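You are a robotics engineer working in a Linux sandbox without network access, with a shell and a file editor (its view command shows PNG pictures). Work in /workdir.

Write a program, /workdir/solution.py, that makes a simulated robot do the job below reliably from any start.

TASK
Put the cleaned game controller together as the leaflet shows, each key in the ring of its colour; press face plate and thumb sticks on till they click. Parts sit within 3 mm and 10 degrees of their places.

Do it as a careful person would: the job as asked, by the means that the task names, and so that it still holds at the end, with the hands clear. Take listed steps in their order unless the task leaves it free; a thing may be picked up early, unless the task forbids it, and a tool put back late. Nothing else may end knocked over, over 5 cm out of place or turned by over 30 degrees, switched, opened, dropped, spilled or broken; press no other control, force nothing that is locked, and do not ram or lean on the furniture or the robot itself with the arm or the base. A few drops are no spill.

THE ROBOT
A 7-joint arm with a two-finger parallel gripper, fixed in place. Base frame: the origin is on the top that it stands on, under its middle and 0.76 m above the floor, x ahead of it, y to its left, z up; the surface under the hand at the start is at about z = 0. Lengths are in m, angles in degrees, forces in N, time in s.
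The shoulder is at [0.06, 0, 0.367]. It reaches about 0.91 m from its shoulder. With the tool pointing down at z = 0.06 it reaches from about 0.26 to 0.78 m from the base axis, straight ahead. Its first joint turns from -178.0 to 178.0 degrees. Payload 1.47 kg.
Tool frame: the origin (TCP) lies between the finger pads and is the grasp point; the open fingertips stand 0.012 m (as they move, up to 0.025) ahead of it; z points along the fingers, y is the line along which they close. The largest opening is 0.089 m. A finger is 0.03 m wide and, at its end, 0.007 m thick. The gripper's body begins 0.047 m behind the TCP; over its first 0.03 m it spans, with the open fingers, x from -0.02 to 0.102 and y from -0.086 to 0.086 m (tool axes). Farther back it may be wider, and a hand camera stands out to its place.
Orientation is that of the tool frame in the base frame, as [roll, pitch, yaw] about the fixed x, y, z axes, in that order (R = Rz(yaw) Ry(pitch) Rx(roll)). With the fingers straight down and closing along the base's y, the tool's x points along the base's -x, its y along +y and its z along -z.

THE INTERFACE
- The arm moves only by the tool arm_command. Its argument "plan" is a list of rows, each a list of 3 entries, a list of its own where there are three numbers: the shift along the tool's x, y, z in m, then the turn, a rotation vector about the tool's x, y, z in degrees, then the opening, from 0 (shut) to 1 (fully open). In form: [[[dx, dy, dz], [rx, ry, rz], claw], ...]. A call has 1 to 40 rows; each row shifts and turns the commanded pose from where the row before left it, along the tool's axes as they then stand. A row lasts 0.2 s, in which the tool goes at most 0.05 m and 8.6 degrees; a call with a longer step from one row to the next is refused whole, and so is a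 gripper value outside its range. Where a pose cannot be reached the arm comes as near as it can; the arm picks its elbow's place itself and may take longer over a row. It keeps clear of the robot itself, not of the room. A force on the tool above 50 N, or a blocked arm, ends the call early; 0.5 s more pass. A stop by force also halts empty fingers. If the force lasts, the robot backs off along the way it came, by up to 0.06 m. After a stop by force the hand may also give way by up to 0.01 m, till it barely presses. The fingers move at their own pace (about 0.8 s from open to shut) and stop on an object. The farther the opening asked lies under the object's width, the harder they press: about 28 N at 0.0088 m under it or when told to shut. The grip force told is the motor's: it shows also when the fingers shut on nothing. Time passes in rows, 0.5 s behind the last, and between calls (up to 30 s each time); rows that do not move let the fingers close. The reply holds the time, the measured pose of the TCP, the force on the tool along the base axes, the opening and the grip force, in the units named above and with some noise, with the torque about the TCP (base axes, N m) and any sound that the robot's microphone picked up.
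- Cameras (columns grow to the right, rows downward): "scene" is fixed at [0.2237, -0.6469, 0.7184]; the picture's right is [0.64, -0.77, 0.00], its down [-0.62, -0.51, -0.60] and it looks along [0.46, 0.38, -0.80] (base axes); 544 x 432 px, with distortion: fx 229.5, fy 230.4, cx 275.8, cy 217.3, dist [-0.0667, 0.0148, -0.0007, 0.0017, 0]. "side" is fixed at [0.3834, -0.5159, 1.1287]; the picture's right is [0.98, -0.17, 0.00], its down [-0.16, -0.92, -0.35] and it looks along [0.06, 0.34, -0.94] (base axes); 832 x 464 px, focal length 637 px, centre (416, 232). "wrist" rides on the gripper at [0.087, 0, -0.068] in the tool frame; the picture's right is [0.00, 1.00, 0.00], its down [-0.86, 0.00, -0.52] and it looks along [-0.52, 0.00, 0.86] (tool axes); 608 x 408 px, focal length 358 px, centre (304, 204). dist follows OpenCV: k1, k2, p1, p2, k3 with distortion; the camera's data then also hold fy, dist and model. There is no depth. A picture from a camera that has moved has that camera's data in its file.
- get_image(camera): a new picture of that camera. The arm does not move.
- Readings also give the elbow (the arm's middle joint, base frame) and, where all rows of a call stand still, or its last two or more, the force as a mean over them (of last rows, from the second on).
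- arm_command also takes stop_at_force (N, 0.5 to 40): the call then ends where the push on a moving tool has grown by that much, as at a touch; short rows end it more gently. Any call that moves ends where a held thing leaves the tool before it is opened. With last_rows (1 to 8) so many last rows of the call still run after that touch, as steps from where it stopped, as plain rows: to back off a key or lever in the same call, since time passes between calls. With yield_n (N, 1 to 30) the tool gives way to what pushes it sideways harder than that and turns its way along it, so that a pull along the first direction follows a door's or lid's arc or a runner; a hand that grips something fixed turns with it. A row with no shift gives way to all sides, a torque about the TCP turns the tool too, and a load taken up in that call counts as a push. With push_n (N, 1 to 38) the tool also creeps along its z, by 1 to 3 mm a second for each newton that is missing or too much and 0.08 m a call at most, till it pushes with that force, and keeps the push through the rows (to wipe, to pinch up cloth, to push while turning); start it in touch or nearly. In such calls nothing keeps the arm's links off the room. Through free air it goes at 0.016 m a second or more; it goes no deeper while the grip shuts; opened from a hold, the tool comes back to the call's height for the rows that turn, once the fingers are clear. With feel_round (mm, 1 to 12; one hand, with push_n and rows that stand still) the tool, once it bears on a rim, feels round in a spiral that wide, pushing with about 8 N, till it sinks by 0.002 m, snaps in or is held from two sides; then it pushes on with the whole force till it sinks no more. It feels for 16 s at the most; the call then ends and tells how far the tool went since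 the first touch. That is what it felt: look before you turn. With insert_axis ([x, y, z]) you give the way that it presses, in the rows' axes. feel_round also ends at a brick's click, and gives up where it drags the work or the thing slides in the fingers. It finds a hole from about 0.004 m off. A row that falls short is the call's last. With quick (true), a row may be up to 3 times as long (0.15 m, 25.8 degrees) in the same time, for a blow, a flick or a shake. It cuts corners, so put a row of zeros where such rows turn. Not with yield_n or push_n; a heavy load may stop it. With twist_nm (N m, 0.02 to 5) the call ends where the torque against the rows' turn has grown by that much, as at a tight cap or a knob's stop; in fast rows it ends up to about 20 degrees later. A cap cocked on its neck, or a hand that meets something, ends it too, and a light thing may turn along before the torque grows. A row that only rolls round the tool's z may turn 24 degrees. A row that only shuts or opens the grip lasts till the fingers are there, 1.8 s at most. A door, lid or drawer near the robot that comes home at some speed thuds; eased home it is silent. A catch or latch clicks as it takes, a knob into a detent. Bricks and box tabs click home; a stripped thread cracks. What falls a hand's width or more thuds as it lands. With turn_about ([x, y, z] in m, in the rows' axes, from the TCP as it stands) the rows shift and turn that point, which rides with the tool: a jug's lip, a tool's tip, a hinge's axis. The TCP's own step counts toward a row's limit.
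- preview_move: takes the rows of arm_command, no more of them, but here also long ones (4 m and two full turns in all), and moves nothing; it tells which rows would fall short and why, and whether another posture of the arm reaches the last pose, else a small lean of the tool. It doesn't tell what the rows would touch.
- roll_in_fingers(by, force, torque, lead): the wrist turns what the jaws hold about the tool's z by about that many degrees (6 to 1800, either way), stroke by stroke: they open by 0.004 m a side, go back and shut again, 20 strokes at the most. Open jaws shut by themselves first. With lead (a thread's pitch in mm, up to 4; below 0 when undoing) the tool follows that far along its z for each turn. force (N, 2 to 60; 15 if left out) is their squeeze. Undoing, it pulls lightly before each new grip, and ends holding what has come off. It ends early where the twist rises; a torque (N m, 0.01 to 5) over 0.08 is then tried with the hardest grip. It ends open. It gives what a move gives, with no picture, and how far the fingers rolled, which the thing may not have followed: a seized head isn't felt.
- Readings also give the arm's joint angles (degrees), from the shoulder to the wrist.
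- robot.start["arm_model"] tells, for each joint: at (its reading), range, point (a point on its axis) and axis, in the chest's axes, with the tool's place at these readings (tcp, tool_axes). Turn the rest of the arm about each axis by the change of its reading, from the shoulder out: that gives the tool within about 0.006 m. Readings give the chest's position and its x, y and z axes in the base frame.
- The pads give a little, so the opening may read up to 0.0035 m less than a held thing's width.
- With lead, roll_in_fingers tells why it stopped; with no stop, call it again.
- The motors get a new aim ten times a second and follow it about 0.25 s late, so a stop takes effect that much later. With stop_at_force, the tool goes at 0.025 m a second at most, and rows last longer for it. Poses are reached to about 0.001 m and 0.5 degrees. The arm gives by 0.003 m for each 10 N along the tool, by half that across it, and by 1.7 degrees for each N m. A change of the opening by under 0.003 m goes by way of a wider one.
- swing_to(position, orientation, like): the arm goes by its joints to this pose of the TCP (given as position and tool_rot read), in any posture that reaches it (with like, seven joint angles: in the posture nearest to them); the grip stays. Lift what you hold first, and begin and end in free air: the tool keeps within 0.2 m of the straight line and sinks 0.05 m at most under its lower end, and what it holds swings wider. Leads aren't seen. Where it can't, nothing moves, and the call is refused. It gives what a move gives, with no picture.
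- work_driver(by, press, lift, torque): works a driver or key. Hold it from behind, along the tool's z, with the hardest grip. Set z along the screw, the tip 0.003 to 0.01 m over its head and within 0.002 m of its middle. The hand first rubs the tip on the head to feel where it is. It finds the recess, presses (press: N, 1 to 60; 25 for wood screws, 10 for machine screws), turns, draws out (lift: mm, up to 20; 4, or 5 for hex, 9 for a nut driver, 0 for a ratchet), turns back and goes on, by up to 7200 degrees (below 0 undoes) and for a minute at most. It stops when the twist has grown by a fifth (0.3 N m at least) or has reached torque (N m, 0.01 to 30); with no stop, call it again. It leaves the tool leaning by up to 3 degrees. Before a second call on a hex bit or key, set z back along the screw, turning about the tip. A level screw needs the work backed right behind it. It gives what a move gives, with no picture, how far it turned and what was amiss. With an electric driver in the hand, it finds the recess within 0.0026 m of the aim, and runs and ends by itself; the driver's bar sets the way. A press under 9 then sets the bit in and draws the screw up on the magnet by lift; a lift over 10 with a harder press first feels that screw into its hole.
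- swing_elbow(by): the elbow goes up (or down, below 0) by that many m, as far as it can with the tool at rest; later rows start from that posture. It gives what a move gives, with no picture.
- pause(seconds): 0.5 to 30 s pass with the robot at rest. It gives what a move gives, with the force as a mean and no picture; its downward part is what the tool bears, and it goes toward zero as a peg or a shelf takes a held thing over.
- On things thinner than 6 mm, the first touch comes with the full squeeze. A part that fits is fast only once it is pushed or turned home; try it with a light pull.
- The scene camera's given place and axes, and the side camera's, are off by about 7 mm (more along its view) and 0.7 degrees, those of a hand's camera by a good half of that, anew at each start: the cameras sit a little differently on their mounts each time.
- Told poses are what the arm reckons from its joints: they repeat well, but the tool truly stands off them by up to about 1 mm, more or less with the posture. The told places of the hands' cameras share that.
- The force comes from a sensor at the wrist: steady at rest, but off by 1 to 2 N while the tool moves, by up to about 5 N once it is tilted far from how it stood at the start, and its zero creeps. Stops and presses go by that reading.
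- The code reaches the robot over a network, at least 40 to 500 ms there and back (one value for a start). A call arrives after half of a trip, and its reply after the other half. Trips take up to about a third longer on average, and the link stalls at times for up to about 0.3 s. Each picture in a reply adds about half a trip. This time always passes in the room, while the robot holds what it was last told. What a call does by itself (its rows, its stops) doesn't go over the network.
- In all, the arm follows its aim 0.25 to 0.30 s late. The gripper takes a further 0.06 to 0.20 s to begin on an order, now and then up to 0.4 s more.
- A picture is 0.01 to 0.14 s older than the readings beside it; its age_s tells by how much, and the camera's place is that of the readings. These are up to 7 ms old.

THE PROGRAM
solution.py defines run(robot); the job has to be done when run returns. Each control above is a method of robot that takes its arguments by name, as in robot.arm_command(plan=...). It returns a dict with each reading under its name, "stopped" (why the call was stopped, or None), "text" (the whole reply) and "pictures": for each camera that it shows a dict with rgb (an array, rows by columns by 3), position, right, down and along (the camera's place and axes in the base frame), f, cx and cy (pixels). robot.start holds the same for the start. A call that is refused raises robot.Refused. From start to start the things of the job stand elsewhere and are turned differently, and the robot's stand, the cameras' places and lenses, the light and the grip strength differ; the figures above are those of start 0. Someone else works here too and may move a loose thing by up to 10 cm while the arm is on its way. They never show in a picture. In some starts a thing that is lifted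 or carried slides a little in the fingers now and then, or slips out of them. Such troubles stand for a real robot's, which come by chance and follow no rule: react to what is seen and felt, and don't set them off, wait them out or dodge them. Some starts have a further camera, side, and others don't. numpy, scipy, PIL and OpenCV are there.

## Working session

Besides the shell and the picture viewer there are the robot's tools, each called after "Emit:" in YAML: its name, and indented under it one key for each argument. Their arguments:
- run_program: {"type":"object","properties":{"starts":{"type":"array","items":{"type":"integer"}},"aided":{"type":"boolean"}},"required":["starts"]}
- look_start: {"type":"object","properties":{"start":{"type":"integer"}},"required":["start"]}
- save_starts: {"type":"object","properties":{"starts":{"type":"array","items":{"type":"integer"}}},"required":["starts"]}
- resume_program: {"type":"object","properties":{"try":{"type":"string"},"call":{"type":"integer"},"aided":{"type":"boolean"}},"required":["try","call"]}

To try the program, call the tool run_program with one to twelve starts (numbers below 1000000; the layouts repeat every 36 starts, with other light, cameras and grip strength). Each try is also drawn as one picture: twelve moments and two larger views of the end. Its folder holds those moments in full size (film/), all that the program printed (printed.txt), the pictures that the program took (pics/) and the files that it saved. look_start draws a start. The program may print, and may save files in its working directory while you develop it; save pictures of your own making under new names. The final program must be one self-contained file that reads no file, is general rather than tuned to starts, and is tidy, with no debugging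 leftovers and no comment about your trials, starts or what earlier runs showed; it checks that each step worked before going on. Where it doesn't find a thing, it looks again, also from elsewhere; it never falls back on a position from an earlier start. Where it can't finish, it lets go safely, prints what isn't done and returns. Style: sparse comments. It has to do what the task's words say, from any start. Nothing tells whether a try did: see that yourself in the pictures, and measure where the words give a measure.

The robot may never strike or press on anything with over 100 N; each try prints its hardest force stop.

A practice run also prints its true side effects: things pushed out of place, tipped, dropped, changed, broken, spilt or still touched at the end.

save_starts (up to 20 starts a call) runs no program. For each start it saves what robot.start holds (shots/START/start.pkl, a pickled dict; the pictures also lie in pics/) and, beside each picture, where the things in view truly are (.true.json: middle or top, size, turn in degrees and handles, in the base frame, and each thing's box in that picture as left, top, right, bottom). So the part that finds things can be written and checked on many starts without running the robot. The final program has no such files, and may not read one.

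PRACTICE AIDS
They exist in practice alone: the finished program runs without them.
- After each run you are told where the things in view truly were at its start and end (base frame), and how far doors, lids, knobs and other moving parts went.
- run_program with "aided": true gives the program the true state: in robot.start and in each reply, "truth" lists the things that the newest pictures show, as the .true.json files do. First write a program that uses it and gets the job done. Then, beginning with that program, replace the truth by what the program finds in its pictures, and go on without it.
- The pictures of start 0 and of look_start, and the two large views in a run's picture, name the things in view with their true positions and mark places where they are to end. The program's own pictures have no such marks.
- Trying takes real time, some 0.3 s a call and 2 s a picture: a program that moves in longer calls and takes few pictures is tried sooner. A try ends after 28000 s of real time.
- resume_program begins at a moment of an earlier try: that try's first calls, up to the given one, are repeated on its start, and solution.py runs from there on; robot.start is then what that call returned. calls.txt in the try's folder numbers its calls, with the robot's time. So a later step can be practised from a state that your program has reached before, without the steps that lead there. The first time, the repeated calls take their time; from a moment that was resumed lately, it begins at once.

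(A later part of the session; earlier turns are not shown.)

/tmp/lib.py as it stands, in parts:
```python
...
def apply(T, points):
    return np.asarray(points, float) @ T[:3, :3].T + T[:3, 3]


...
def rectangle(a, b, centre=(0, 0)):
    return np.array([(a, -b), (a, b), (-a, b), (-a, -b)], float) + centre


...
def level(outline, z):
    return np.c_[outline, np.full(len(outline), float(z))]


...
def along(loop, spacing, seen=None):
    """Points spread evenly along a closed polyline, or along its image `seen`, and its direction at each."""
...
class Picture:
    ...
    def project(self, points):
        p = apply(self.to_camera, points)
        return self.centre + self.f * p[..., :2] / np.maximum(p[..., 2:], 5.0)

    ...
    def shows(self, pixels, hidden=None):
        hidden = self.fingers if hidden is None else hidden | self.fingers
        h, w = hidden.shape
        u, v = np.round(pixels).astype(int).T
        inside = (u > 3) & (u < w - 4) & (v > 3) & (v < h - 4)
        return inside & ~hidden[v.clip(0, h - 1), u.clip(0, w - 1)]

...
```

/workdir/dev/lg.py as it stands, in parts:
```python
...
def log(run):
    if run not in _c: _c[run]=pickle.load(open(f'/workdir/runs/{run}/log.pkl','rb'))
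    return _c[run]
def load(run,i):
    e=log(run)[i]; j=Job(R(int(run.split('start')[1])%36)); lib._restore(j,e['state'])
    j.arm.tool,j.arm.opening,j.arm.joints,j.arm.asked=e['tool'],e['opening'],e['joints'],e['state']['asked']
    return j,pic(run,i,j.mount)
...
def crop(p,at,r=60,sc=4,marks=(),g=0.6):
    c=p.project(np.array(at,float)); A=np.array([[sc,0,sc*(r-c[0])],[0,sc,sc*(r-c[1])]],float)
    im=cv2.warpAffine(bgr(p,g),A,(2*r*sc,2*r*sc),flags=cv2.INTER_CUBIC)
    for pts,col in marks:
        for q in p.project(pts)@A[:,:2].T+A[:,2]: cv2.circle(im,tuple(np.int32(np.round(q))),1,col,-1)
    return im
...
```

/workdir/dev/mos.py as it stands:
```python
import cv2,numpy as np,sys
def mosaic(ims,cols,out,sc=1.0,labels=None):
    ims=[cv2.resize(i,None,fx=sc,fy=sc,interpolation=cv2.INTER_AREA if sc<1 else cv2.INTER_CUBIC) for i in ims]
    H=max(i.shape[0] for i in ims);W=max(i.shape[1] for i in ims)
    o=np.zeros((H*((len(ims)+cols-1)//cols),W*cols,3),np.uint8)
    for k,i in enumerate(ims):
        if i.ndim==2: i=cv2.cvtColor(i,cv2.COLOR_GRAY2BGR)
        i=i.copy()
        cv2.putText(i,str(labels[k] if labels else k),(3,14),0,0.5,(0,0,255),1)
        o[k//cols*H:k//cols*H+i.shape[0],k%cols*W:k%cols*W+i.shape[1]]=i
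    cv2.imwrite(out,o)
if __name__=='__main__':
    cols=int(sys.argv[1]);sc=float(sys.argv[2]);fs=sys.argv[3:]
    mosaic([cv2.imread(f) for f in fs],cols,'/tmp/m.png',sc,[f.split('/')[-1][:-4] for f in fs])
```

Emit:
run_program:
  starts: [312,313,314,315,316,317,318,319,320,321,322,323]

```text
start 312: the program ran to its end; ended at 737 s after 378 calls; force stops 0; side effects: none; picture: runs/054_start312/film.png
truly, at the start (base frame, m): rumble motor middle [0.559, -0.381, 0.008], turned -108.0 degrees; rumble motor middle [0.562, -0.334, 0.013], turned 125.0 degrees; orange battery middle [0.615, -0.314, 0.013], turned 164.0 degrees; yellow push key middle [0.515, -0.44, 0.01], turned 174.0 degrees; red push key middle [0.577, -0.27, 0.016], turned 5.0 degrees; green push key middle [0.617, -0.385, 0.01], turned 28.0 degrees; blue push key middle [0.448, -0.315, 0.01], turned -170.0 degrees; cross key middle [0.646, -0.274, 0.016], turned -164.0 degrees; face plate middle [0.326, 0.011, 0.011], turned -45.0 degrees; thumb stick middle [0.598, -0.166, 0.018], turned -45.0 degrees; thumb stick middle [0.633, -0.202, 0.018], turned -45.0 degrees
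truly, at the end (base frame, m): rumble motor middle [0.479, -0.182, 0.017], turned -162.0 degrees; rumble motor middle [0.391, -0.094, 0.017], turned 166.0 degrees; orange battery middle [0.474, -0.099, 0.017], turned 135.0 degrees; yellow push key middle [0.514, -0.13, 0.028], turned 11.0 degrees; red push key middle [0.514, -0.149, 0.028], turned -49.0 degrees; green push key middle [0.495, -0.149, 0.028], turned 136.0 degrees; blue push key middle [0.495, -0.13, 0.028], turned -23.0 degrees; cross key middle [0.434, -0.069, 0.028], turned 45.0 degrees; face plate middle [0.456, -0.118, 0.029], turned -45.0 degrees; thumb stick middle [0.469, -0.132, 0.036], turned -76.0 degrees; thumb stick middle [0.442, -0.105, 0.036], turned -107.0 degrees; controller shell middle [0.456, -0.118, 0.022], turned -45.0 degrees; blue work mat middle [0.46, -0.113, 0.008], turned -45.0 degrees; measuring jug middle [0.622, 0.057, 0.073], turned -35.0 degrees; kitchen scale tare button middle [0.785, -0.217, 0.019], slid to -0.0 (shut 0.0, open 0.002); kitchen scale middle [0.808, -0.118, 0.009], turned -46.0 degrees
truly, parts that move: kitchen scale tare button slides from 0 (shut) to 2 (open) mm: -0 at the start, -0 to -0 on the way, -0 at the end
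the held thing left the tool; the commanded pose is now the me
filled 11 clicks 3 cpu 95

start 313: the program ran to its end; ended at 560 s after 309 calls; force stops 0; side effects: none; picture: runs/054_start313/film.png
truly, at the start (base frame, m): 
truly, at the end (base frame, m): 
truly, parts that move: kitchen scale tare button slides from 0 (shut) to 2 (open) mm: -0 at the start, -0 to -0 on the way, -0 at the end
filled 11 clicks 3 cpu 74

start 314: the program ran to its end; ended at 859 s after 416 calls; force stops 0; side effects: none; picture: runs/054_start314/film.png
truly, at the start (base frame, m): 
truly, at the end (base frame, m): 
truly, parts that move: right bench drawer slides from 0 (shut) to 310 (open) mm: 0 at the start, 0 to 0 on the way, 0 at the end; kitchen scale tare button slides from 0 (shut) to 2 (open) mm: -0 at the start, -0 to -0 on the way, -0 at the end; left bench drawer slides from 0 (shut) to 310 (open) mm: 0 at the start, 0 to 0 on the way, 0 at the end
the yellow key is no longer where it was seen
filled 11 clicks 3 cpu 172

start 315: the program ran to its end; ended at 593 s after 308 calls; force stops 0; side effects: none; picture: runs/054_start315/film.png
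truly, at the start (base frame, m): 
truly, at the end (base frame, m): 
truly, parts that move: right bench drawer slides from 0 (shut) to 310 (open) mm: 0 at the start, 0 to 0 on the way, 0 at the end; kitchen scale tare button slides from 0 (shut) to 2 (open) mm: -0 at the start, -0 to -0 on the way, -0 at the end; left bench drawer slides from 0 (shut) to 310 (open) mm: 0 at the start, 0 to 0 on the way, 0 at the end
filled 11 clicks 3 cpu 78

start 316: the program ran to its end; ended at 733 s after 345 calls; force stops 0; side effects: none; picture: runs/054_start316/film.png
truly, at the start (base frame, m): rumble motor middle [0.484, -0.067, 0.013], turned -45.0 degrees; rumble motor middle [0.225, 0.075, 0.013], turned -24.0 degrees; orange battery middle [0.533, -0.222, 0.011], turned -86.0 degrees; yellow push key middle [0.523, -0.171, 0.016], turned 163.0 degrees; red push key middle [0.607, 0.082, 0.01], turned 117.0 degrees; green push key middle [0.493, -0.244, 0.01], turned 78.0 degrees; blue push key middle [0.444, -0.181, 0.016], turned 125.0 degrees; cross key middle [0.622, -0.093, 0.016], turned 98.0 degrees; face plate middle [0.256, 0.153, 0.011], turned -45.0 degrees; thumb stick middle [0.527, -0.025, 0.018], turned -45.0 degrees; thumb stick middle [0.496, -0.139, 0.018], turned 110.0 degrees; controller shell middle [0.384, 0.024, 0.022], turned -45.0 degrees; blue work mat middle [0.389, 0.028, 0.008], turned -45.0 degrees; measuring jug middle [0.552, 0.198, 0.073], turned -35.0 degrees; kitchen scale tare button middle [0.71, -0.075, 0.019], slid to -0.0 (shut 0.0, open 0.002); kitchen scale middle [0.732, 0.025, 0.009], turned -45.0 degrees
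truly, at the end (base frame, m): 
truly, parts that move: kitchen scale tare button slides from 0 (shut) to 2 (open) mm: -0 at the start, -0 to -0 on the way, -0 at the end; right bench drawer slides from 0 (shut) to 310 (open) mm: 0 at the start, 0 to 0 on the way, 0 at the end
filled 11 clicks 3 cpu 93

start 317: the program ran to its end; ended at 678 s after 335 calls; force stops 0; side effects: none; picture: runs/054_start317/film.png
truly, at the start (base frame, m): rumble motor middle [0.451, -0.325, 0.013], turned -116.0 degrees; rumble motor middle [0.377, -0.41, 0.007], turned 103.0 degrees; orange battery middle [0.555, -0.279, 0.013], turned 45.0 degrees; yellow push key middle [0.429, -0.364, 0.01], turned -71.0 degrees; red push key middle [0.587, -0.196, 0.016], turned 93.0 degrees; green push key middle [0.539, -0.471, 0.01], turned -94.0 degrees; blue push key middle [0.284, -0.307, 0.01], turned 28.0 degrees; cross key middle [0.599, -0.235, 0.016], turned -45.0 degrees; face plate middle [0.256, 0.011, 0.011], turned -45.0 degrees; thumb stick middle [0.508, -0.271, 0.018], turned -45.0 degrees; thumb stick middle [0.493, -0.368, 0.018], turned -112.0 degrees
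truly, at the end (base frame, m): rumble motor middle [0.408, -0.184, 0.017], turned -179.0 degrees; rumble motor middle [0.322, -0.094, 0.017], turned 54.0 degrees; orange battery middle [0.404, -0.101, 0.017], turned -46.0 degrees; yellow push key middle [0.444, -0.132, 0.028], turned -37.0 degrees; red push key middle [0.443, -0.151, 0.028], turned 14.0 degrees; green push key middle [0.424, -0.15, 0.028], turned 178.0 degrees; blue push key middle [0.425, -0.131, 0.028], turned 44.0 degrees; cross key middle [0.364, -0.07, 0.028], turned 134.0 degrees; face plate middle [0.385, -0.119, 0.029], turned -46.0 degrees; thumb stick middle [0.372, -0.106, 0.036], turned -4.0 degrees; thumb stick middle [0.398, -0.133, 0.036], turned -88.0 degrees; controller shell middle [0.385, -0.119, 0.022], turned -46.0 degrees; blue work mat middle [0.389, -0.113, 0.008], turned -45.0 degrees; kitchen scale tare button middle [0.71, -0.216, 0.019], slid to -0.0 (shut 0.0, open 0.002); measuring jug middle [0.552, 0.057, 0.073], turned -35.0 degrees; kitchen scale middle [0.732, -0.117, 0.009], turned -45.0 degrees
truly, parts that move: right bench drawer slides from 0 (shut) to 310 (open) mm: 0 at the start, 0 to 0 on the way, 0 at the end; kitchen scale tare button slides from 0 (shut) to 2 (open) mm: -0 at the start, -0 to -0 on the way, -0 at the end; left bench drawer slides from 0 (shut) to 310 (open) mm: 0 at the start, 0 to 0 on the way, 0 at the end
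the blue key is no longer where it was seen
filled 11 clicks 3 cpu 77

start 318: the program ran to its end; ended at 640 s after 320 calls; force stops 0; side effects: none; picture: runs/054_start318/film.png
truly, at the start (base frame, m): 
truly, at the end (base frame, m): rumble motor middle [0.392, -0.024, 0.017], turned 50.0 degrees; rumble motor middle [0.48, -0.111, 0.017], turned 126.0 degrees; orange battery middle [0.474, -0.03, 0.017], turned 135.0 degrees; yellow push key middle [0.515, -0.059, 0.028], turned -101.0 degrees; red push key middle [0.515, -0.078, 0.028], turned 31.0 degrees; green push key middle [0.496, -0.079, 0.028], turned 152.0 degrees; blue push key middle [0.496, -0.059, 0.028], turned 41.0 degrees; cross key middle [0.434, 0.002, 0.028], turned -45.0 degrees; face plate middle [0.456, -0.047, 0.029], turned -45.0 degrees; thumb stick middle [0.47, -0.061, 0.036], turned -141.0 degrees; thumb stick middle [0.443, -0.034, 0.036], turned 15.0 degrees; controller shell middle [0.456, -0.047, 0.022], turned -45.0 degrees; blue work mat middle [0.46, -0.042, 0.008], turned -45.0 degrees; kitchen scale tare button middle [0.781, -0.146, 0.019], slid to -0.0 (shut 0.0, open 0.002); measuring jug middle [0.622, 0.127, 0.073], turned -35.0 degrees; kitchen scale middle [0.803, -0.046, 0.009], turned -45.0 degrees
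truly, parts that move: kitchen scale tare button slides from 0 (shut) to 2 (open) mm: -0 at the start, -0 to -0 on the way, -0 at the end
filled 11 clicks 3 cpu 66

start 319: the program ran to its end; ended at 831 s after 401 calls; force stops 0; side effects: none; picture: runs/054_start319/film.png
truly, at the start (base frame, m): rumble motor middle [0.57, -0.301, 0.013], turned -66.0 degrees; rumble motor middle [0.664, -0.165, 0.013], turned 106.0 degrees; orange battery middle [0.523, -0.338, 0.007], turned -71.0 degrees; yellow push key middle [0.616, -0.259, 0.016], turned -42.0 degrees; red push key middle [0.625, -0.175, 0.016], turned -175.0 degrees; green push key middle [0.496, -0.275, 0.01], turned 156.0 degrees; blue push key middle [0.579, -0.204, 0.016], turned 69.0 degrees; cross key middle [0.453, -0.353, 0.01], turned 167.0 degrees; face plate middle [0.326, 0.082, 0.011], turned -45.0 degrees; thumb stick middle [0.539, -0.26, 0.018], turned 142.0 degrees; thumb stick middle [0.633, -0.131, 0.018], turned -45.0 degrees; controller shell middle [0.455, -0.047, 0.022], turned -45.0 degrees; blue work mat middle [0.46, -0.042, 0.008], turned -45.0 degrees
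truly, at the end (base frame, m): rumble motor middle [0.476, -0.112, 0.017], turned -145.0 degrees; rumble motor middle [0.389, -0.023, 0.017], turned -18.0 degrees; orange battery middle [0.472, -0.031, 0.017], turned 135.0 degrees; yellow push key middle [0.512, -0.061, 0.028], turned 178.0 degrees; red push key middle [0.511, -0.08, 0.028], turned -170.0 degrees; green push key middle [0.493, -0.08, 0.028], turned 126.0 degrees; blue push key middle [0.493, -0.061, 0.028], turned 2.0 degrees; cross key middle [0.432, 0.001, 0.028], turned 134.0 degrees; face plate middle [0.453, -0.048, 0.029], turned -46.0 degrees; thumb stick middle [0.439, -0.035, 0.036], turned 71.0 degrees; thumb stick middle [0.466, -0.062, 0.036], turned 60.0 degrees; controller shell middle [0.453, -0.048, 0.022], turned -46.0 degrees; blue work mat middle [0.46, -0.042, 0.008], turned -45.0 degrees; measuring jug middle [0.622, 0.127, 0.073], turned -35.0 degrees; kitchen scale tare button middle [0.781, -0.146, 0.019], slid to -0.0 (shut 0.0, open 0.002); kitchen scale middle [0.803, -0.046, 0.009], turned -45.0 degrees
truly, parts that move: right bench drawer slides from 0 (shut) to 310 (open) mm: 0 at the start, 0 to 0 on the way, 0 at the end; kitchen scale tare button slides from 0 (shut) to 2 (open) mm: -0 at the start, -0 to -0 on the way, -0 at the end
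the held thing left the tool; the commanded pose is now the me
the held thing left the tool; the commanded pose is now the me
filled 11 clicks 3 cpu 102

start 320: the program ran to its end; ended at 689 s after 379 calls; force stops 0; side effects: none; picture: runs/054_start320/film.png
truly, at the start (base frame, m): 
truly, at the end (base frame, m): 
truly, parts that move: right bench drawer slides from 0 (shut) to 310 (open) mm: 0 at the start, 0 to 0 on the way, 0 at the end; kitchen scale tare button slides from 0 (shut) to 2 (open) mm: -0 at the start, -0 to -0 on the way, -0 at the end; left bench drawer slides from 0 (shut) to 310 (open) mm: 0 at the start, 0 to 0 on the way, 0 at the end
the blue key is no longer where it was seen
filled 11 clicks 3 cpu 95

start 321: the program ran to its end; ended at 623 s after 356 calls; force stops 0; side effects: none; picture: runs/054_start321/film.png
truly, at the start (base frame, m): 
truly, at the end (base frame, m): rumble motor middle [0.32, -0.022, 0.017], turned 151.0 degrees; rumble motor middle [0.407, -0.11, 0.017], turned -25.0 degrees; orange battery middle [0.402, -0.028, 0.017], turned 134.0 degrees; yellow push key middle [0.443, -0.059, 0.028], turned -167.0 degrees; red push key middle [0.442, -0.078, 0.028], turned 9.0 degrees; green push key middle [0.423, -0.078, 0.028], turned 46.0 degrees; blue push key middle [0.423, -0.059, 0.028], turned 120.0 degrees; cross key middle [0.362, 0.003, 0.028], turned -135.0 degrees; face plate middle [0.384, -0.046, 0.029], turned -45.0 degrees; thumb stick middle [0.37, -0.033, 0.036], turned 34.0 degrees; thumb stick middle [0.397, -0.06, 0.036], turned -74.0 degrees; controller shell middle [0.384, -0.046, 0.022], turned -45.0 degrees; blue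 work mat middle [0.389, -0.042, 0.008], turned -45.0 degrees; kitchen scale tare button middle [0.71, -0.146, 0.019], slid to -0.0 (shut 0.0, open 0.002); measuring jug middle [0.552, 0.127, 0.073], turned -35.0 degrees; kitchen scale middle [0.732, -0.046, 0.009], turned -45.0 degrees
truly, parts that move: kitchen scale tare button slides from 0 (shut) to 2 (open) mm: -0 at the start, -0 to -0 on the way, -0 at the end
the held thing left the tool; the commanded pose is now the me
filled 11 clicks 3 cpu 88

start 322: the program ran to its end; ended at 616 s after 342 calls; force stops 0; side effects: none; picture: runs/054_start322/film.png
truly, at the start (base frame, m): 
truly, at the end (base frame, m): 
truly, parts that move: right bench drawer slides from 0 (shut) to 310 (open) mm: 0 at the start, 0 to 0 on the way, 0 at the end; kitchen scale tare button slides from 0 (shut) to 2 (open) mm: -0 at the start, -0 to -0 on the way, -0 at the end
the face plate is no longer where it was seen
filled 11 clicks 3 cpu 93

start 323: the program ran to its end; ended at 683 s after 361 calls; force stops 0; side effects: none; picture: runs/054_start323/film.png
truly, at the start (base frame, m): rumble motor middle [0.222, -0.057, 0.013], turned 26.0 degrees; rumble motor middle [0.283, -0.369, 0.007], turned -100.0 degrees; orange battery middle [0.514, -0.278, 0.013], turned 29.0 degrees; yellow push key middle [0.441, -0.344, 0.005], turned -49.0 degrees; red push key middle [0.274, -0.293, 0.01], turned -83.0 degrees; green push key middle [0.557, -0.233, 0.016], turned 47.0 degrees; blue push key middle [0.363, -0.378, 0.01], turned 65.0 degrees; cross key middle [0.613, -0.207, 0.016], turned -9.0 degrees; face plate middle [0.256, 0.011, 0.011], turned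 -45.0 degrees; thumb stick middle [0.391, -0.322, 0.012], turned 152.0 degrees; thumb stick middle [0.384, -0.417, 0.012], turned -8.0 degrees; controller shell middle [0.384, -0.118, 0.022], turned -45.0 degrees; blue work mat middle [0.389, -0.113, 0.008], turned -45.0 degrees
truly, at the end (base frame, m): 
truly, parts that move: right bench drawer slides from 0 (shut) to 310 (open) mm: 0 at the start, 0 to 0 on the way, 0 at the end; kitchen scale tare button slides from 0 (shut) to 2 (open) mm: -0 at the start, -0 to -0 on the way, -0 at the end
the fingers missed the motor
filled 11 clicks 3 cpu 73
```

```bash
cd /workdir; grep -n -B8 -A14 TROUBLE runs/054_start312/notes.txt | cut -c1-130; grep -n -B8 -A8 TROUBLE runs/054_start323/notes.txt | cut -c1-130; python - <<'EOF'
import re,numpy as np
for l in open('/workdir/runs/054_start312/moves.txt'):
    m=re.match(r'\s*([\d.]+) \[(.*?)\] t(\S+) w(\S+) F\[(.*?)\]',l); p=np.array(m[2].split(),float); F=np.array(m[5].split(),float)
    if p[1]>60 and p[0]>100 or np.hypot(*F[:2])>5: print(l[:110].rstrip())
EOF
```

```text
87- 455 p57 shell [1.4 0.9 0.0 0.2] 1.00
88- 455 p57 sits yellow key [ 0.2 -0.2 -0.0] 0.71 0.02
89- 458 p58 shell [0.9 0.3 0.1 0.3] 0.94
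90- 458 p58 sits yellow key [-0.1 -0.0 0.0] 0.78 0.02
91- 464 p60 found green key [303.2 -75.9  3.7] 0.03 0.84
92- 464 p60 hold [-10.5  0.0 23.2] 0.00 10.80 7.09 14.82
93- 472 p61 hover [-0.0 -0.2 0.0] 0.86
94- 478 p61 gripped 10.80 [ 0.7 -0.5 -0.9]
95: 483 p61 TROUBLE the held thing left the tool; the commanded pose is now the measured one
96- 490 p62 changes [11.9]
97- 500 p65 fallen green key [-110.7  56.0  2.1] 88.72 0.00
98- 525 p70 found green key [197.8 -17.2 10.5] 0.01 0.74
99- 525 p70 hold [-10.5  0.0 23.2] 0.00 10.80 7.09 12.98
100- 541 p71 hover [-0.6 0.3 0.0] 0.79
101- 546 p71 gripped 10.80 [-0.1 -0.0 -0.7]
102- 555 p72 in hand [-0.4 -0.4 0.3 -1.8] 0.97
103- 555 p72 shell [ 0.8 0.6 -0.0 0.2] 0.94
104- 560 p72 down [-0.0 -0.7] 12.24 14.20
105- 568 p73 shell [1.6 0.6 0.2 0.2] 0.99
106- 568 p73 sits green key [-1.2 -0.7 0.0] 0.62 0.01
107- 571 p74 shell [ 1.0 0.8 -0.1 0.1] 0.92
108- 571 p74 sits green key [0.8 0.1 0.2] 0.82 0.02
109- 573 p75 shell [ 1.2 0.8 -0.1 0.2] 0.97
10- 109 p17 shell [ 0.4 0.2 0.3 -0.1] 0.93
11- 109 p17 sits battery [0.8 0.2 0.0] 0.88 0.04
12- 112 p18 shell [ 0.1 -0.1 0.1 -0.0] 0.93
13- 112 p18 sits battery [0.8 0.6 0.3] 0.85 0.10
14- 117 p20 found motor [ 104.4 -249.7  0.7] 0.06 0.59
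15- 117 p20 hold [ 0.0 0.0 26.3] 0.00 16 2.32 27.50
16- 126 p21 hover [ 0.0 -0.0 0.0] 0.68
17- 132 p21 gripped 7.60 [ 0.5 0.2 -1.0]
18: 132 p21 TROUBLE the fingers missed the motor
19- 150 p23 found motor [-158.4 -70.7  6.7] 0.01 0.64
20- 150 p23 hold [10.5 0.0 26.3] -8.00 16 2.38 56.16
21- 162 p24 hover [ 0.4 -0.2 -0.0] 0.61
22- 168 p24 gripped 16.00 [-0.1 0.5 -0.9]
23- 173 p24 halved [-59.8 14.5 50.3 159.1 95.1 -12.9 -91.6] [-49.1  9.4 33.8 160.9 50.3  3.8 -36.6]
24- 178 p25 in hand [-0.1 -0.1 1.2 -0.1] 0.97
25- 178 p25 shell [ 0.6 0.6 0.1 -0.1] 0.93
26- 184 p25 down [ 0.3 -0.2] 9.56 12.50
 618.8 [172.4  69.9  99.6] t12 w88.8 F[-0.4  0.4  0.7]   q[-23.8, 39.6, 2.8, 100.6, 16.3, 37.0, -91.5]
 620.2 [178.1  81.8  99.7] t-5 w88.8 F[-0.4 -0.1  0.3]   q[-16.1, 43.1, -0.4, 92.9, -6.5, 44.2, -87.4]
 625.0 [177.8  81.8 100.1] t-5 w28.4 F[-0.4  0.1  0.2]   q[-15.8, 42.9, -0.6, 93.3, -6.7, 43.8, -87.0]
 635.8 [186.   66.2  85.9] t0 w28.4 F[-0.1  0.   0.4]   q[-18.6, 44.7, -0.9, 92.6, 0.8, 42.8, 143.5]
 641.0 [185.6  67.6  38.7] t0 w28.4 F[-0.1 -0.1  0.4]   q[-18.1, 50.5, -1.2, 91.2, 1.4, 38.4, 143.2]
 642.8 [185.7  67.6  38.9] t0 w18.8 F[-0.1  0.1  0.6]   q[-18.2, 50.5, -1.2, 91.2, 1.4, 38.4, 143.2]
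 645.3 [186.1  67.6 101.4] t0 w18.8 F[-0.3  0.1  0.1]   q[-17.5, 43.0, -2.0, 92.7, 1.8, 44.4, 142.9]
 667.0 [-15.9   0.3  55.6] t1 w18.8 F[-4.3 -3.5 14.9] snap  q[-17.4, 22.2, 1.6, 141.8, 0.5, 17.1, -151.9]
 687.3 [123.9  76.6  99.8] t-5 w88.8 F[-0.2  0.1  0.8]   q[-13.2, 34.3, -1.3, 108.9, -6.9, 35.4, -104.6]
 691.0 [123.9  77.   99.7] t-5 w29.2 F[-0.3  0.   0.4]   q[-13.2, 34.4, -1.3, 108.9, -6.9, 35.4, -104.6]
 693.4 [136.   64.6  85.4] t-0 w29.2 F[-0.4  0.2  0.2]   q[-17.5, 37.6, 0.2, 105.7, -0.3, 36.8, -34.0]
 697.9 [135.   65.8  38.9] t-0 w29.2 F[-0.2  0.1  0.5]   q[-17.4, 43.7, 0.2, 104.5, -0.3, 31.9, -33.9]
 699.7 [134.9  65.9  38.9] t-0 w18.8 F[-0.6  0.3  0.5]   q[-17.4, 43.7, 0.2, 104.5, -0.3, 31.9, -33.9]
 702.2 [135.1  65.9 101.5] t-0 w18.8 F[-0.4 -0.1  0.2]   q[-17.4, 35.6, 0.3, 105.9, -0.3, 38.6, -33.9]
 719.5 [20.4  0.1 55.3] t0 w18.8 F[-5.  -2.1 16.3] snap  q[-17.6, 25.3, -0.2, 136.6, 0.5, 17.7, -4.0]
```

```bash
cd /workdir; awk '$1>470 && $1<560' runs/054_start312/moves.txt | cut -c1-150; cd dev; cat > t_see.py <<'EOF'
from lg import *
lib.note=lambda *a:None
run='054_start312'; ims=[];ls=[]
jl,_=load(run,len(log(run))-1)
for i in range(len(log(run))):
    j,p=load(run,i)
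    c=apply(jl.bench,(160,135,13))
    if i>7 and p.shows(p.project(c)[None])[0]:
        im=crop(p,c,r=50,sc=3,marks=[(apply(jl.bench,level(along(rectangle(85,110,(245,245)),4)[0],13)),(0,0,255))]); ims.append(im); ls.append(f'p{i} t{log(run)[i]["state"]["time"]:.0f}')
print(ls); mosaic(ims[:20],5,'/tmp/m.png',1,ls[:20])
EOF
python t_see.py
```

```text
 472.2 [302.  -86.4  67.4] t0 w20.8 F[-0.3 -0.3 -0.1]   q[-34.7, 59.9, -1.3, 67.7, 1.4, 52.5, 104.3]
 476.5 [303.1 -86.4  26.1] t0 w20.8 F[-0.2  0.2  0.3]   q[-34.6, 65.3, -1.6, 65.0, 1.8, 49.8, 104.0]
 478.2 [303.2 -86.4  26. ] t0 w10.8 F[-0.2  0.1  0.2]   q[-34.6, 65.3, -1.6, 65.0, 1.8, 49.8, 104.0]
 480.5 [302.3 -86.4  76.3] t0 w10.8 F[-0.5 -0.2 -0.2]   q[-34.2, 59.0, -2.1, 67.7, 2.2, 53.3, 103.8]
 482.1 [196.6 -26.1  77.2] t0 w10.4 F[-0.4 -0.1 -0.1]   q[-27.4, 41.9, -0.6, 99.7, 0.6, 38.3, 109.6]
 483.2 [183.6 -21.2  77.8] t-0 w2.0 F[-0.4  0.2  0. ]  the held thing left the tool; the commanded pose i q[-26.3, 40.1, -1.1, 102.6, 1.5, 37.2, 109.4
 485.0 [185.3 -23.2  78.6] t0 w7.6 F[-0.2 -0.1  0.1]   q[-26.2, 40.1, -1.3, 102.6, 1.2, 37.2, 109.4]
 487.7 [185.3 -23.2  78.5] t0 w88.8 F[-0.1  0.   0. ]   q[-26.2, 40.1, -1.3, 102.6, 1.2, 37.2, 109.4]
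 489.5 [ 11.4  37.4 157.3] t31 w88.8 F[0.  0.3 0.1]   q[4.7, 28.4, -11.2, 107.7, -11.3, 71.4, 154.6]
 491.3 [-12.1 -70.3  98.9] t42 w88.8 F[0.  0.1 0.1]   q[0.0, 34.7, -15.6, 113.8, -10.6, 71.2, 154.1]
 492.6 [ 11.9 -62.9 167.1] t31 w88.8 F[0.6 0.6 0.6]   q[-15.6, 17.8, 0.6, 121.6, -21.7, 66.7, 153.2]
 494.1 [-122.3   87.7   71.3] t25 w88.8 F[0.2 0.2 0.5]   q[-10.8, 22.8, 24.3, 138.1, -53.5, 43.1, 154.0]
 496.0 [-139.    74.6   66.1] t10 w88.8 F[-0.2  0.1  0.4]   q[-3.0, 18.0, 10.1, 144.2, -25.4, 29.3, 123.4]
 497.5 [-105.5   67.4   80.7] t0 w88.8 F[-0.1  0.3  0.1]   q[1.5, 13.5, -0.7, 149.6, 0.3, 17.2, 95.1]
 499.9 [-99.2  70.5  79.9] t0 w88.8 F[-0.1  0.1  0.2]   q[3.9, 14.4, -3.0, 148.5, 2.3, 17.2, 153.4]
 502.6 [-139.7   85.1  138.6] t8 w88.8 F[-0.2 -0.4  0.1]   q[10.1, -0.1, -1.1, 153.2, -22.2, 26.0, 131.8]
 504.0 [-136.8   75.1  199.7] t31 w88.8 F[-0.1  0.1 -0.1]   q[-1.7, -14.7, 18.9, 158.0, -46.7, 34.6, 110.4]
 509.1 [-173.7   27.   200.7] t31 w88.8 F[-0.3  0.3  0.6]   q[26.0, -19.2, -2.2, 160.4, -41.9, 51.8, 128.4]
 514.7 [-70.1 -41.6 199.9] t30 w88.8 F[-0.4  0.3  0.2]   q[-11.4, -19.7, 5.7, 163.0, -49.7, 34.5, 110.5]
 516.3 [ -13.8 -153.6  200.3] t31 w88.8 F[-0.3  0.   0.3]   q[-47.0, -20.0, 11.9, 165.4, -57.9, 17.8, 92.5]
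 520.6 [103.2 -83.5 173.2] t19 w88.8 F[-0.8  0.1 -0.1]   q[-34.2, 9.4, 4.2, 137.3, -36.5, 21.9, 77.6]
 522.1 [180.8  -9.8  70.5] t10 w88.8 F[-0.3 -0.1  0.5]   q[-22.6, 38.9, -2.2, 108.8, -14.0, 26.6, 62.1]
 524.2 [194.9  -9.   85.3] t-5 w88.8 F[-0.4  0.1  0.1]   q[-28.1, 40.7, 0.6, 100.5, 7.2, 37.4, 100.8]
 525.3 [195.2  -8.8  65.9] t-5 w88.8 F[0.  0.1 0.4]   q[-28.0, 43.2, 0.6, 100.0, 7.4, 35.5, 100.2]
 532.6 [195.1  -9.3  65.6] t-5 w20.4 F[-0.2  0.1  0.3]   q[-28.0, 43.2, 0.6, 100.0, 7.4, 35.4, 100.2]
 534.9 [ 194.9 -107.5   74.5] t-5 w20.4 F[-0.1  0.   0.3]   q[-33.3, 39.1, -4.0, 105.6, 12.9, 35.2, 86.9]
 540.6 [187.8 -14.   67.4] t0 w20.4 F[-0.2  0.1  0.1]   q[-28.0, 42.4, 1.5, 100.6, -1.7, 37.1, -148.1]
 544.6 [187.  -15.2  33.1] t0 w20.4 F[-0.2  0.1  0. ]   q[-28.2, 46.8, 1.6, 99.7, -2.1, 33.6, -147.8]
 546.3 [186.9 -15.2  33. ] t0 w10.8 F[-0.1  0.1  0.3]   q[-28.1, 46.8, 1.5, 99.7, -2.0, 33.6, -147.6]
 548.5 [186.6 -15.3  76.4] t0 w10.8 F[-0.1  0.1 -0.1]   q[-28.6, 41.1, 2.0, 101.2, -2.2, 37.8, -147.5]
 554.7 [50.1 -3.1 76.3] t0 w10.8 F[-0.3  0.   0.2]   q[-17.4, 24.7, -2.3, 131.4, 2.2, 23.9, 113.0]
 556.7 [50.  -4.5 53.7] t0 w10.8 F[-0.3  0.3  0.2]   q[-17.6, 28.4, -2.1, 130.9, 2.7, 20.8, 112.5]
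 559.7 [50.8 -4.2 44.5] t-0 w10.8 F[-0.5 -0.1  0.8]  stopped in row 12: the force on the tool changed b q[-18.2, 30.1, -1.6, 130.1, 3.4, 20.1, 111.7]
['p12 t53', 'p31 t230', 'p34 t249', 'p35 t257', 'p44 t341', 'p46 t361', 'p49 t382', 'p50 t397', 'p56 t441', 'p70 t525', 'p72 t555', 'p81 t617', 'p82 t620', 'p83 t636', 'p84 t653', 'p87 t685', 'p88 t687', 'p89 t693', 'p94 t737']
```

View /tmp/m.png

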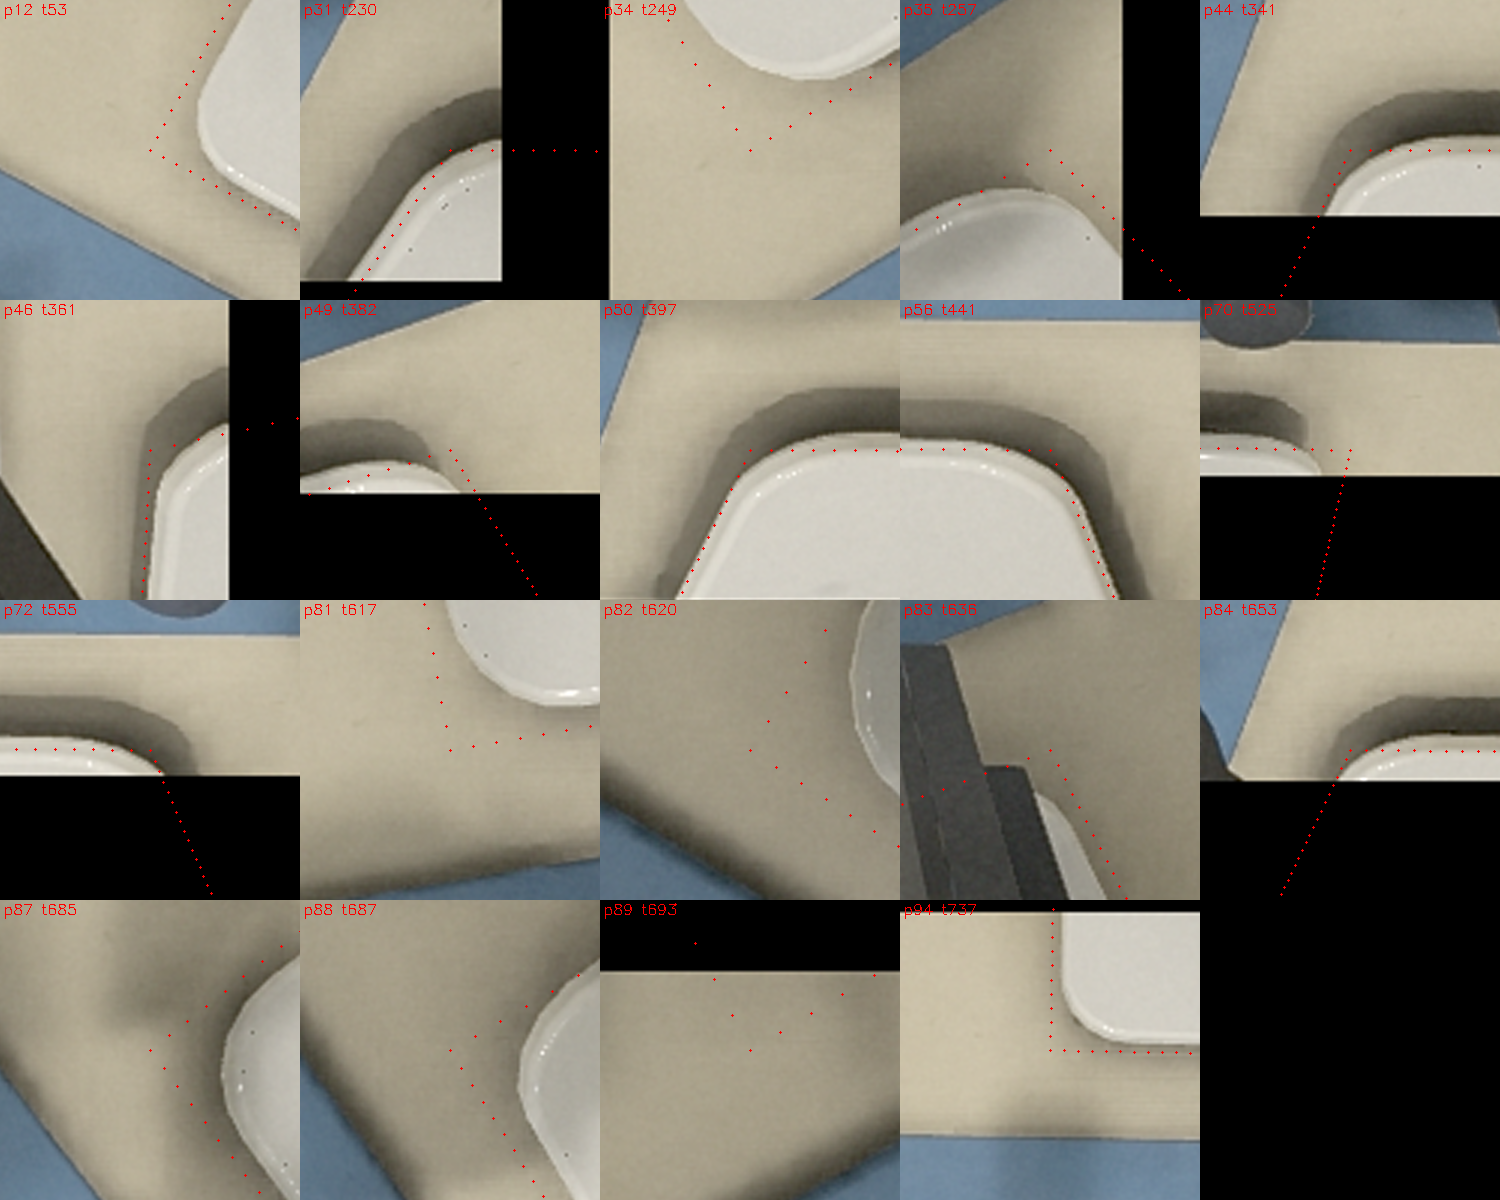

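```bash
cd /workdir; grep -l "kitchen scale" shots/24/pics/*.true.json; python - <<'EOF'
import json,glob,numpy as np
for s in range(36):
    T={}
    for f in glob.glob(f'/workdir/shots/{s}/pics/*.true.json'):
        d=json.load(open(f)); d=d if isinstance(d,list) else d.get('things',d)
        for t in d: T[t['name']]=t
    if s==24: print({k:v.get('middle') for k,v in T.items() if 'scale' in k or 'mat' in k})
EOF
cd dev; python lg.py 3 0.8 054_start323:19,20,21,22,23,24; awk '$1>115 && $1<175' ../runs/054_start323/moves.txt | cut -c1-120
```

```text
shots/24/pics/000_scene.true.json
shots/24/pics/000_side.true.json
shots/24/pics/000_wrist.true.json
{'blue work mat': None, 'kitchen scale tare button': None}
 116.9 [  95.7 -241.2   83.7] t-5 w88.7 F[-0.  -0.1  0. ]   q[-57.5, 18.3, -0.6, 142.4, -10.3, 15.5, -133.6]
 122.4 [  95.8 -241.1   83.7] t-5 w25.9 F[-0.1 -0.1  0. ]   q[-57.5, 18.3, -0.6, 142.4, -10.2, 15.6, -133.6]
 126.4 [ 103.8 -249.5   67.9] t0 w25.9 F[-0.1 -0.1 -0.1]   q[-56.7, 23.2, -1.9, 136.8, 1.7, 19.9, 27.3]
 130.6 [ 104.9 -249.3   26.2] t0 w25.9 F[ 0.1 -0.1  0. ]   q[-57.2, 30.8, -1.2, 134.9, 2.8, 14.3, 26.5]
 132.3 [ 104.7 -249.2   26.1] t0 w7.6 F[0. 0. 0.]   q[-57.2, 30.8, -1.2, 134.9, 2.8, 14.3, 26.5]
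 133.8 [ 104.7 -249.2   26.1] t0 w12.8 F[ 0.   0.  -0.2]   q[-57.2, 30.8, -1.2, 134.9, 2.8, 14.3, 26.5]
 136.1 [ 104.6 -249.3   68.8] t0 w12.8 F[-0.  -0.1 -0.2]   q[-56.4, 23.1, -2.0, 136.6, 2.5, 20.3, 26.7]
 138.9 [  10.9 -111.3  101. ] t6 w12.8 F[ 0.1 -0.1 -0.2]   q[-27.0, 7.0, -9.2, 151.5, -10.5, 30.0, 96.7]
 141.1 [-116.1  -55.4  113.2] t19 w12.8 F[ 0.2  0.1 -0.2]   q[2.6, -8.7, -16.3, 166.4, -22.1, 39.3, 165.7]
 142.9 [-149.4  -41.1   94.4] t25 w12.8 F[-0.1 -0.1  0. ]   q[8.4, -2.6, -10.2, 166.2, -22.7, 39.6, 166.2]
 145.1 [-149.5  -41.    94.3] t25 w88.7 F[-0.1 -0.2 -0.1]   q[8.4, -2.5, -10.2, 166.2, -22.7, 39.5, 166.2]
 147.9 [-146.1  -59.9   87.5] t0 w88.7 F[-0.1 -0.1 -0.2]   q[-13.8, -2.3, -3.9, 167.3, -0.9, 35.9, 90.3]
 150.3 [-126.2  -82.1   84.3] t-20 w88.7 F[-0.1  0.  -0.3]   q[-45.2, -2.5, 12.3, 168.7, 22.3, 32.2, 13.7]
 155.1 [-126.3  -81.9   84.3] t-20 w25.6 F[-0.2 -0.1 -0.2]   q[-45.2, -2.4, 12.3, 168.7, 22.2, 32.1, 13.9]
 157.2 [-55.9 -52.4  77.2] t-0 w25.6 F[-0.1 -0.2 -0.2]   q[-53.9, 4.5, 30.2, 165.0, 60.7, 12.7, -39.0]
 159.2 [-60.3 -70.9  73. ] t9 w25.6 F[ 0.4 -0.1 -0.3]   q[-60.2, 12.2, 46.5, 161.4, 99.2, -7.9, -91.7]
 161.1 [-162.8  -75.4   90.1] t-8 w25.6 F[-0.1  0.  -0.1]   q[-66.2, 19.3, 62.3, 158.1, 138.1, -27.0, -144.5]
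 162.2 [-162.1  -75.6   70.4] t-8 w25.6 F[-0.1  0.  -0.3]   q[-56.8, 22.0, 54.0, 158.8, 130.2, -23.9, -135.3]
 166.2 [-163.   -75.1   33.1] t-8 w25.6 F[-0.  -0.1 -0.2]   q[-35.6, 25.8, 35.9, 160.6, 112.9, -16.5, -114.6]
 167.8 [-163.1  -75.    33.4] t-8 w16.0 F[-0.1 -0.1  0. ]   q[-35.6, 25.8, 36.0, 160.7, 113.0, -16.5, -114.6]
 170.1 [-162.7  -74.7   78.6] t-8 w16.0 F[-0.1  0.  -0.4]   q[-60.6, 21.9, 58.0, 158.3, 132.4, -26.2, -137.8]
 171.4 [-161.6  -74.9   99.1] t-8 w16.0 F[-0.1 -0.1 -0.5]   q[-70.6, 19.5, 66.8, 157.2, 139.9, -29.6, -146.7]
 173.3 [-40.  -51.3  80.7] t10 w16.0 F[-0.2 -0.2 -0.6]   q[-60.7, 14.7, 51.0, 159.0, 95.0, -13.1, -91.9]
```

View /tmp/m.png

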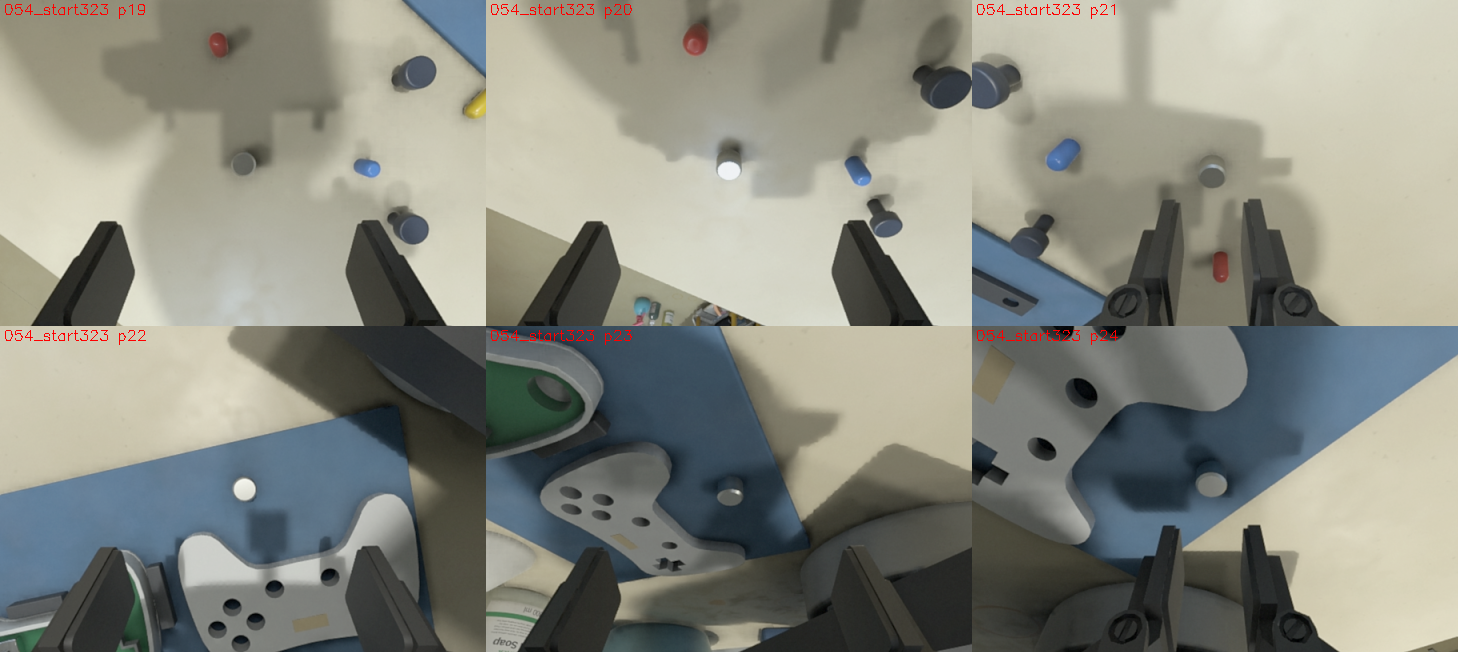

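```bash
cd /workdir; sed -n 20,40p runs/054_start323/notes.txt | cut -c1-120; python - <<'EOF'
import json,glob
d=json.load(open('/workdir/shots/24/pics/000_side.true.json'))
d=d if isinstance(d,list) else d.get('things',d)
for t in d:
    if 'scale' in t['name'] or 'mat' in t['name']: print(t)
EOF
grep -h "gripped" runs/04[4-9]*/notes.txt runs/05*/notes.txt | wc -l; grep -h -B3 "missed" runs/04[4-9]*/notes.txt runs/05*/notes.txt | cut -c1-100
```

```text
 150 p23 hold [10.5 0.0 26.3] -8.00 16 2.38 56.16
 162 p24 hover [ 0.4 -0.2 -0.0] 0.61
 168 p24 gripped 16.00 [-0.1 0.5 -0.9]
 173 p24 halved [-59.8 14.5 50.3 159.1 95.1 -12.9 -91.6] [-49.1  9.4 33.8 160.9 50.3  3.8 -36.6]
 178 p25 in hand [-0.1 -0.1 1.2 -0.1] 0.97
 178 p25 shell [ 0.6 0.6 0.1 -0.1] 0.93
 184 p25 down [ 0.3 -0.2] 9.56 12.50
 190 p26 shell [-1.1 -0.8 0.1 1.2] 0.97
 190 p26 sits motor [ 0.2 0.2 -0.0] 0.75 0.06
 192 p27 shell [-0.8 -0.4 0.0 1.1] 0.96
 192 p27 sits motor [ 0.2 0.3 -0.1] 0.72 0.10
 200 p29 found motor [ 115.1 -309.9  0.3] 0.01 0.68
 200 p29 hold [ 0.0 0.0 26.3] 0.00 16 2.32 25.88
 207 p30 hover [-0.9 0.1 0.0] 0.64
 213 p30 gripped 16.00 [ 0.8 0.1 -1.0]
 222 p31 in hand [-0.1 -0.1 0.8 -0.9] 0.93
 222 p31 shell [-1.4 -1.3 -0.0 1.2] 0.94
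 226 p31 down [-0.4 -0.0] 12.14 12.50
 239 p32 shell [-0.9 -0.5 0.1 1.2] 0.94
 239 p32 sits motor [-0.4 0.1 0.0] 0.84 0.06
 243 p33 shell [-1.2 -0.7 0.0 1.1] 0.91
{'name': 'blue work mat', 'centre': [0.46, -0.113, 0.008], 'size': [0.54, 0.22, 0.016], 'yaw': -45.0, 'tilt': 0, 'foot_top_z': [0.0, 0.016], 'box': [246, 144, 474, 314]}
{'name': 'kitchen scale tare button', 'centre': [0.785, -0.217, 0.019], 'handles': [[0.785, -0.217, 0.021]], 'moves': 'slides', 'axis': [0.0, 0.0, -1.0], 'now': -0.0, 'shut_open': [0.0, 0.002]}
909
  60 p14 hold [ 0.1 0.0 28.0] -8.00 35.80 6.88 14.84
  66 p15 hover [ 0.3 0.1 -0.3] 0.82 0.87
  72 p15 gripped 26.70 [-0.0 0.1 -0.9]
  72 p15 TROUBLE the fingers missed the battery
--
  57 p14 hold [-2.0 0.0 28.0] 0.00 35.80 6.06 10.30
  64 p15 hover [-0.7 -1.5 0.1] 0.75 0.75
  70 p15 gripped 27.20 [ 0.2 -0.5 1.6]
  70 p15 TROUBLE the fingers missed the battery
--
 200 p29 hold [ 0.0 0.0 26.3] 0.00 16 2.32 25.88
 208 p30 hover [ 0.0 -0.6 0.0] 0.67 0.44
 214 p30 gripped 7.60 [-0.5 -0.0 -0.7]
 214 p30 TROUBLE the fingers missed the motor
--
 117 p20 hold [ 0.0 0.0 26.3] 0.00 16 2.32 27.50
 126 p21 hover [ 0.0 -0.0 0.0] 0.68
 132 p21 gripped 7.60 [ 0.5 0.2 -1.0]
 132 p21 TROUBLE the fingers missed the motor
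```

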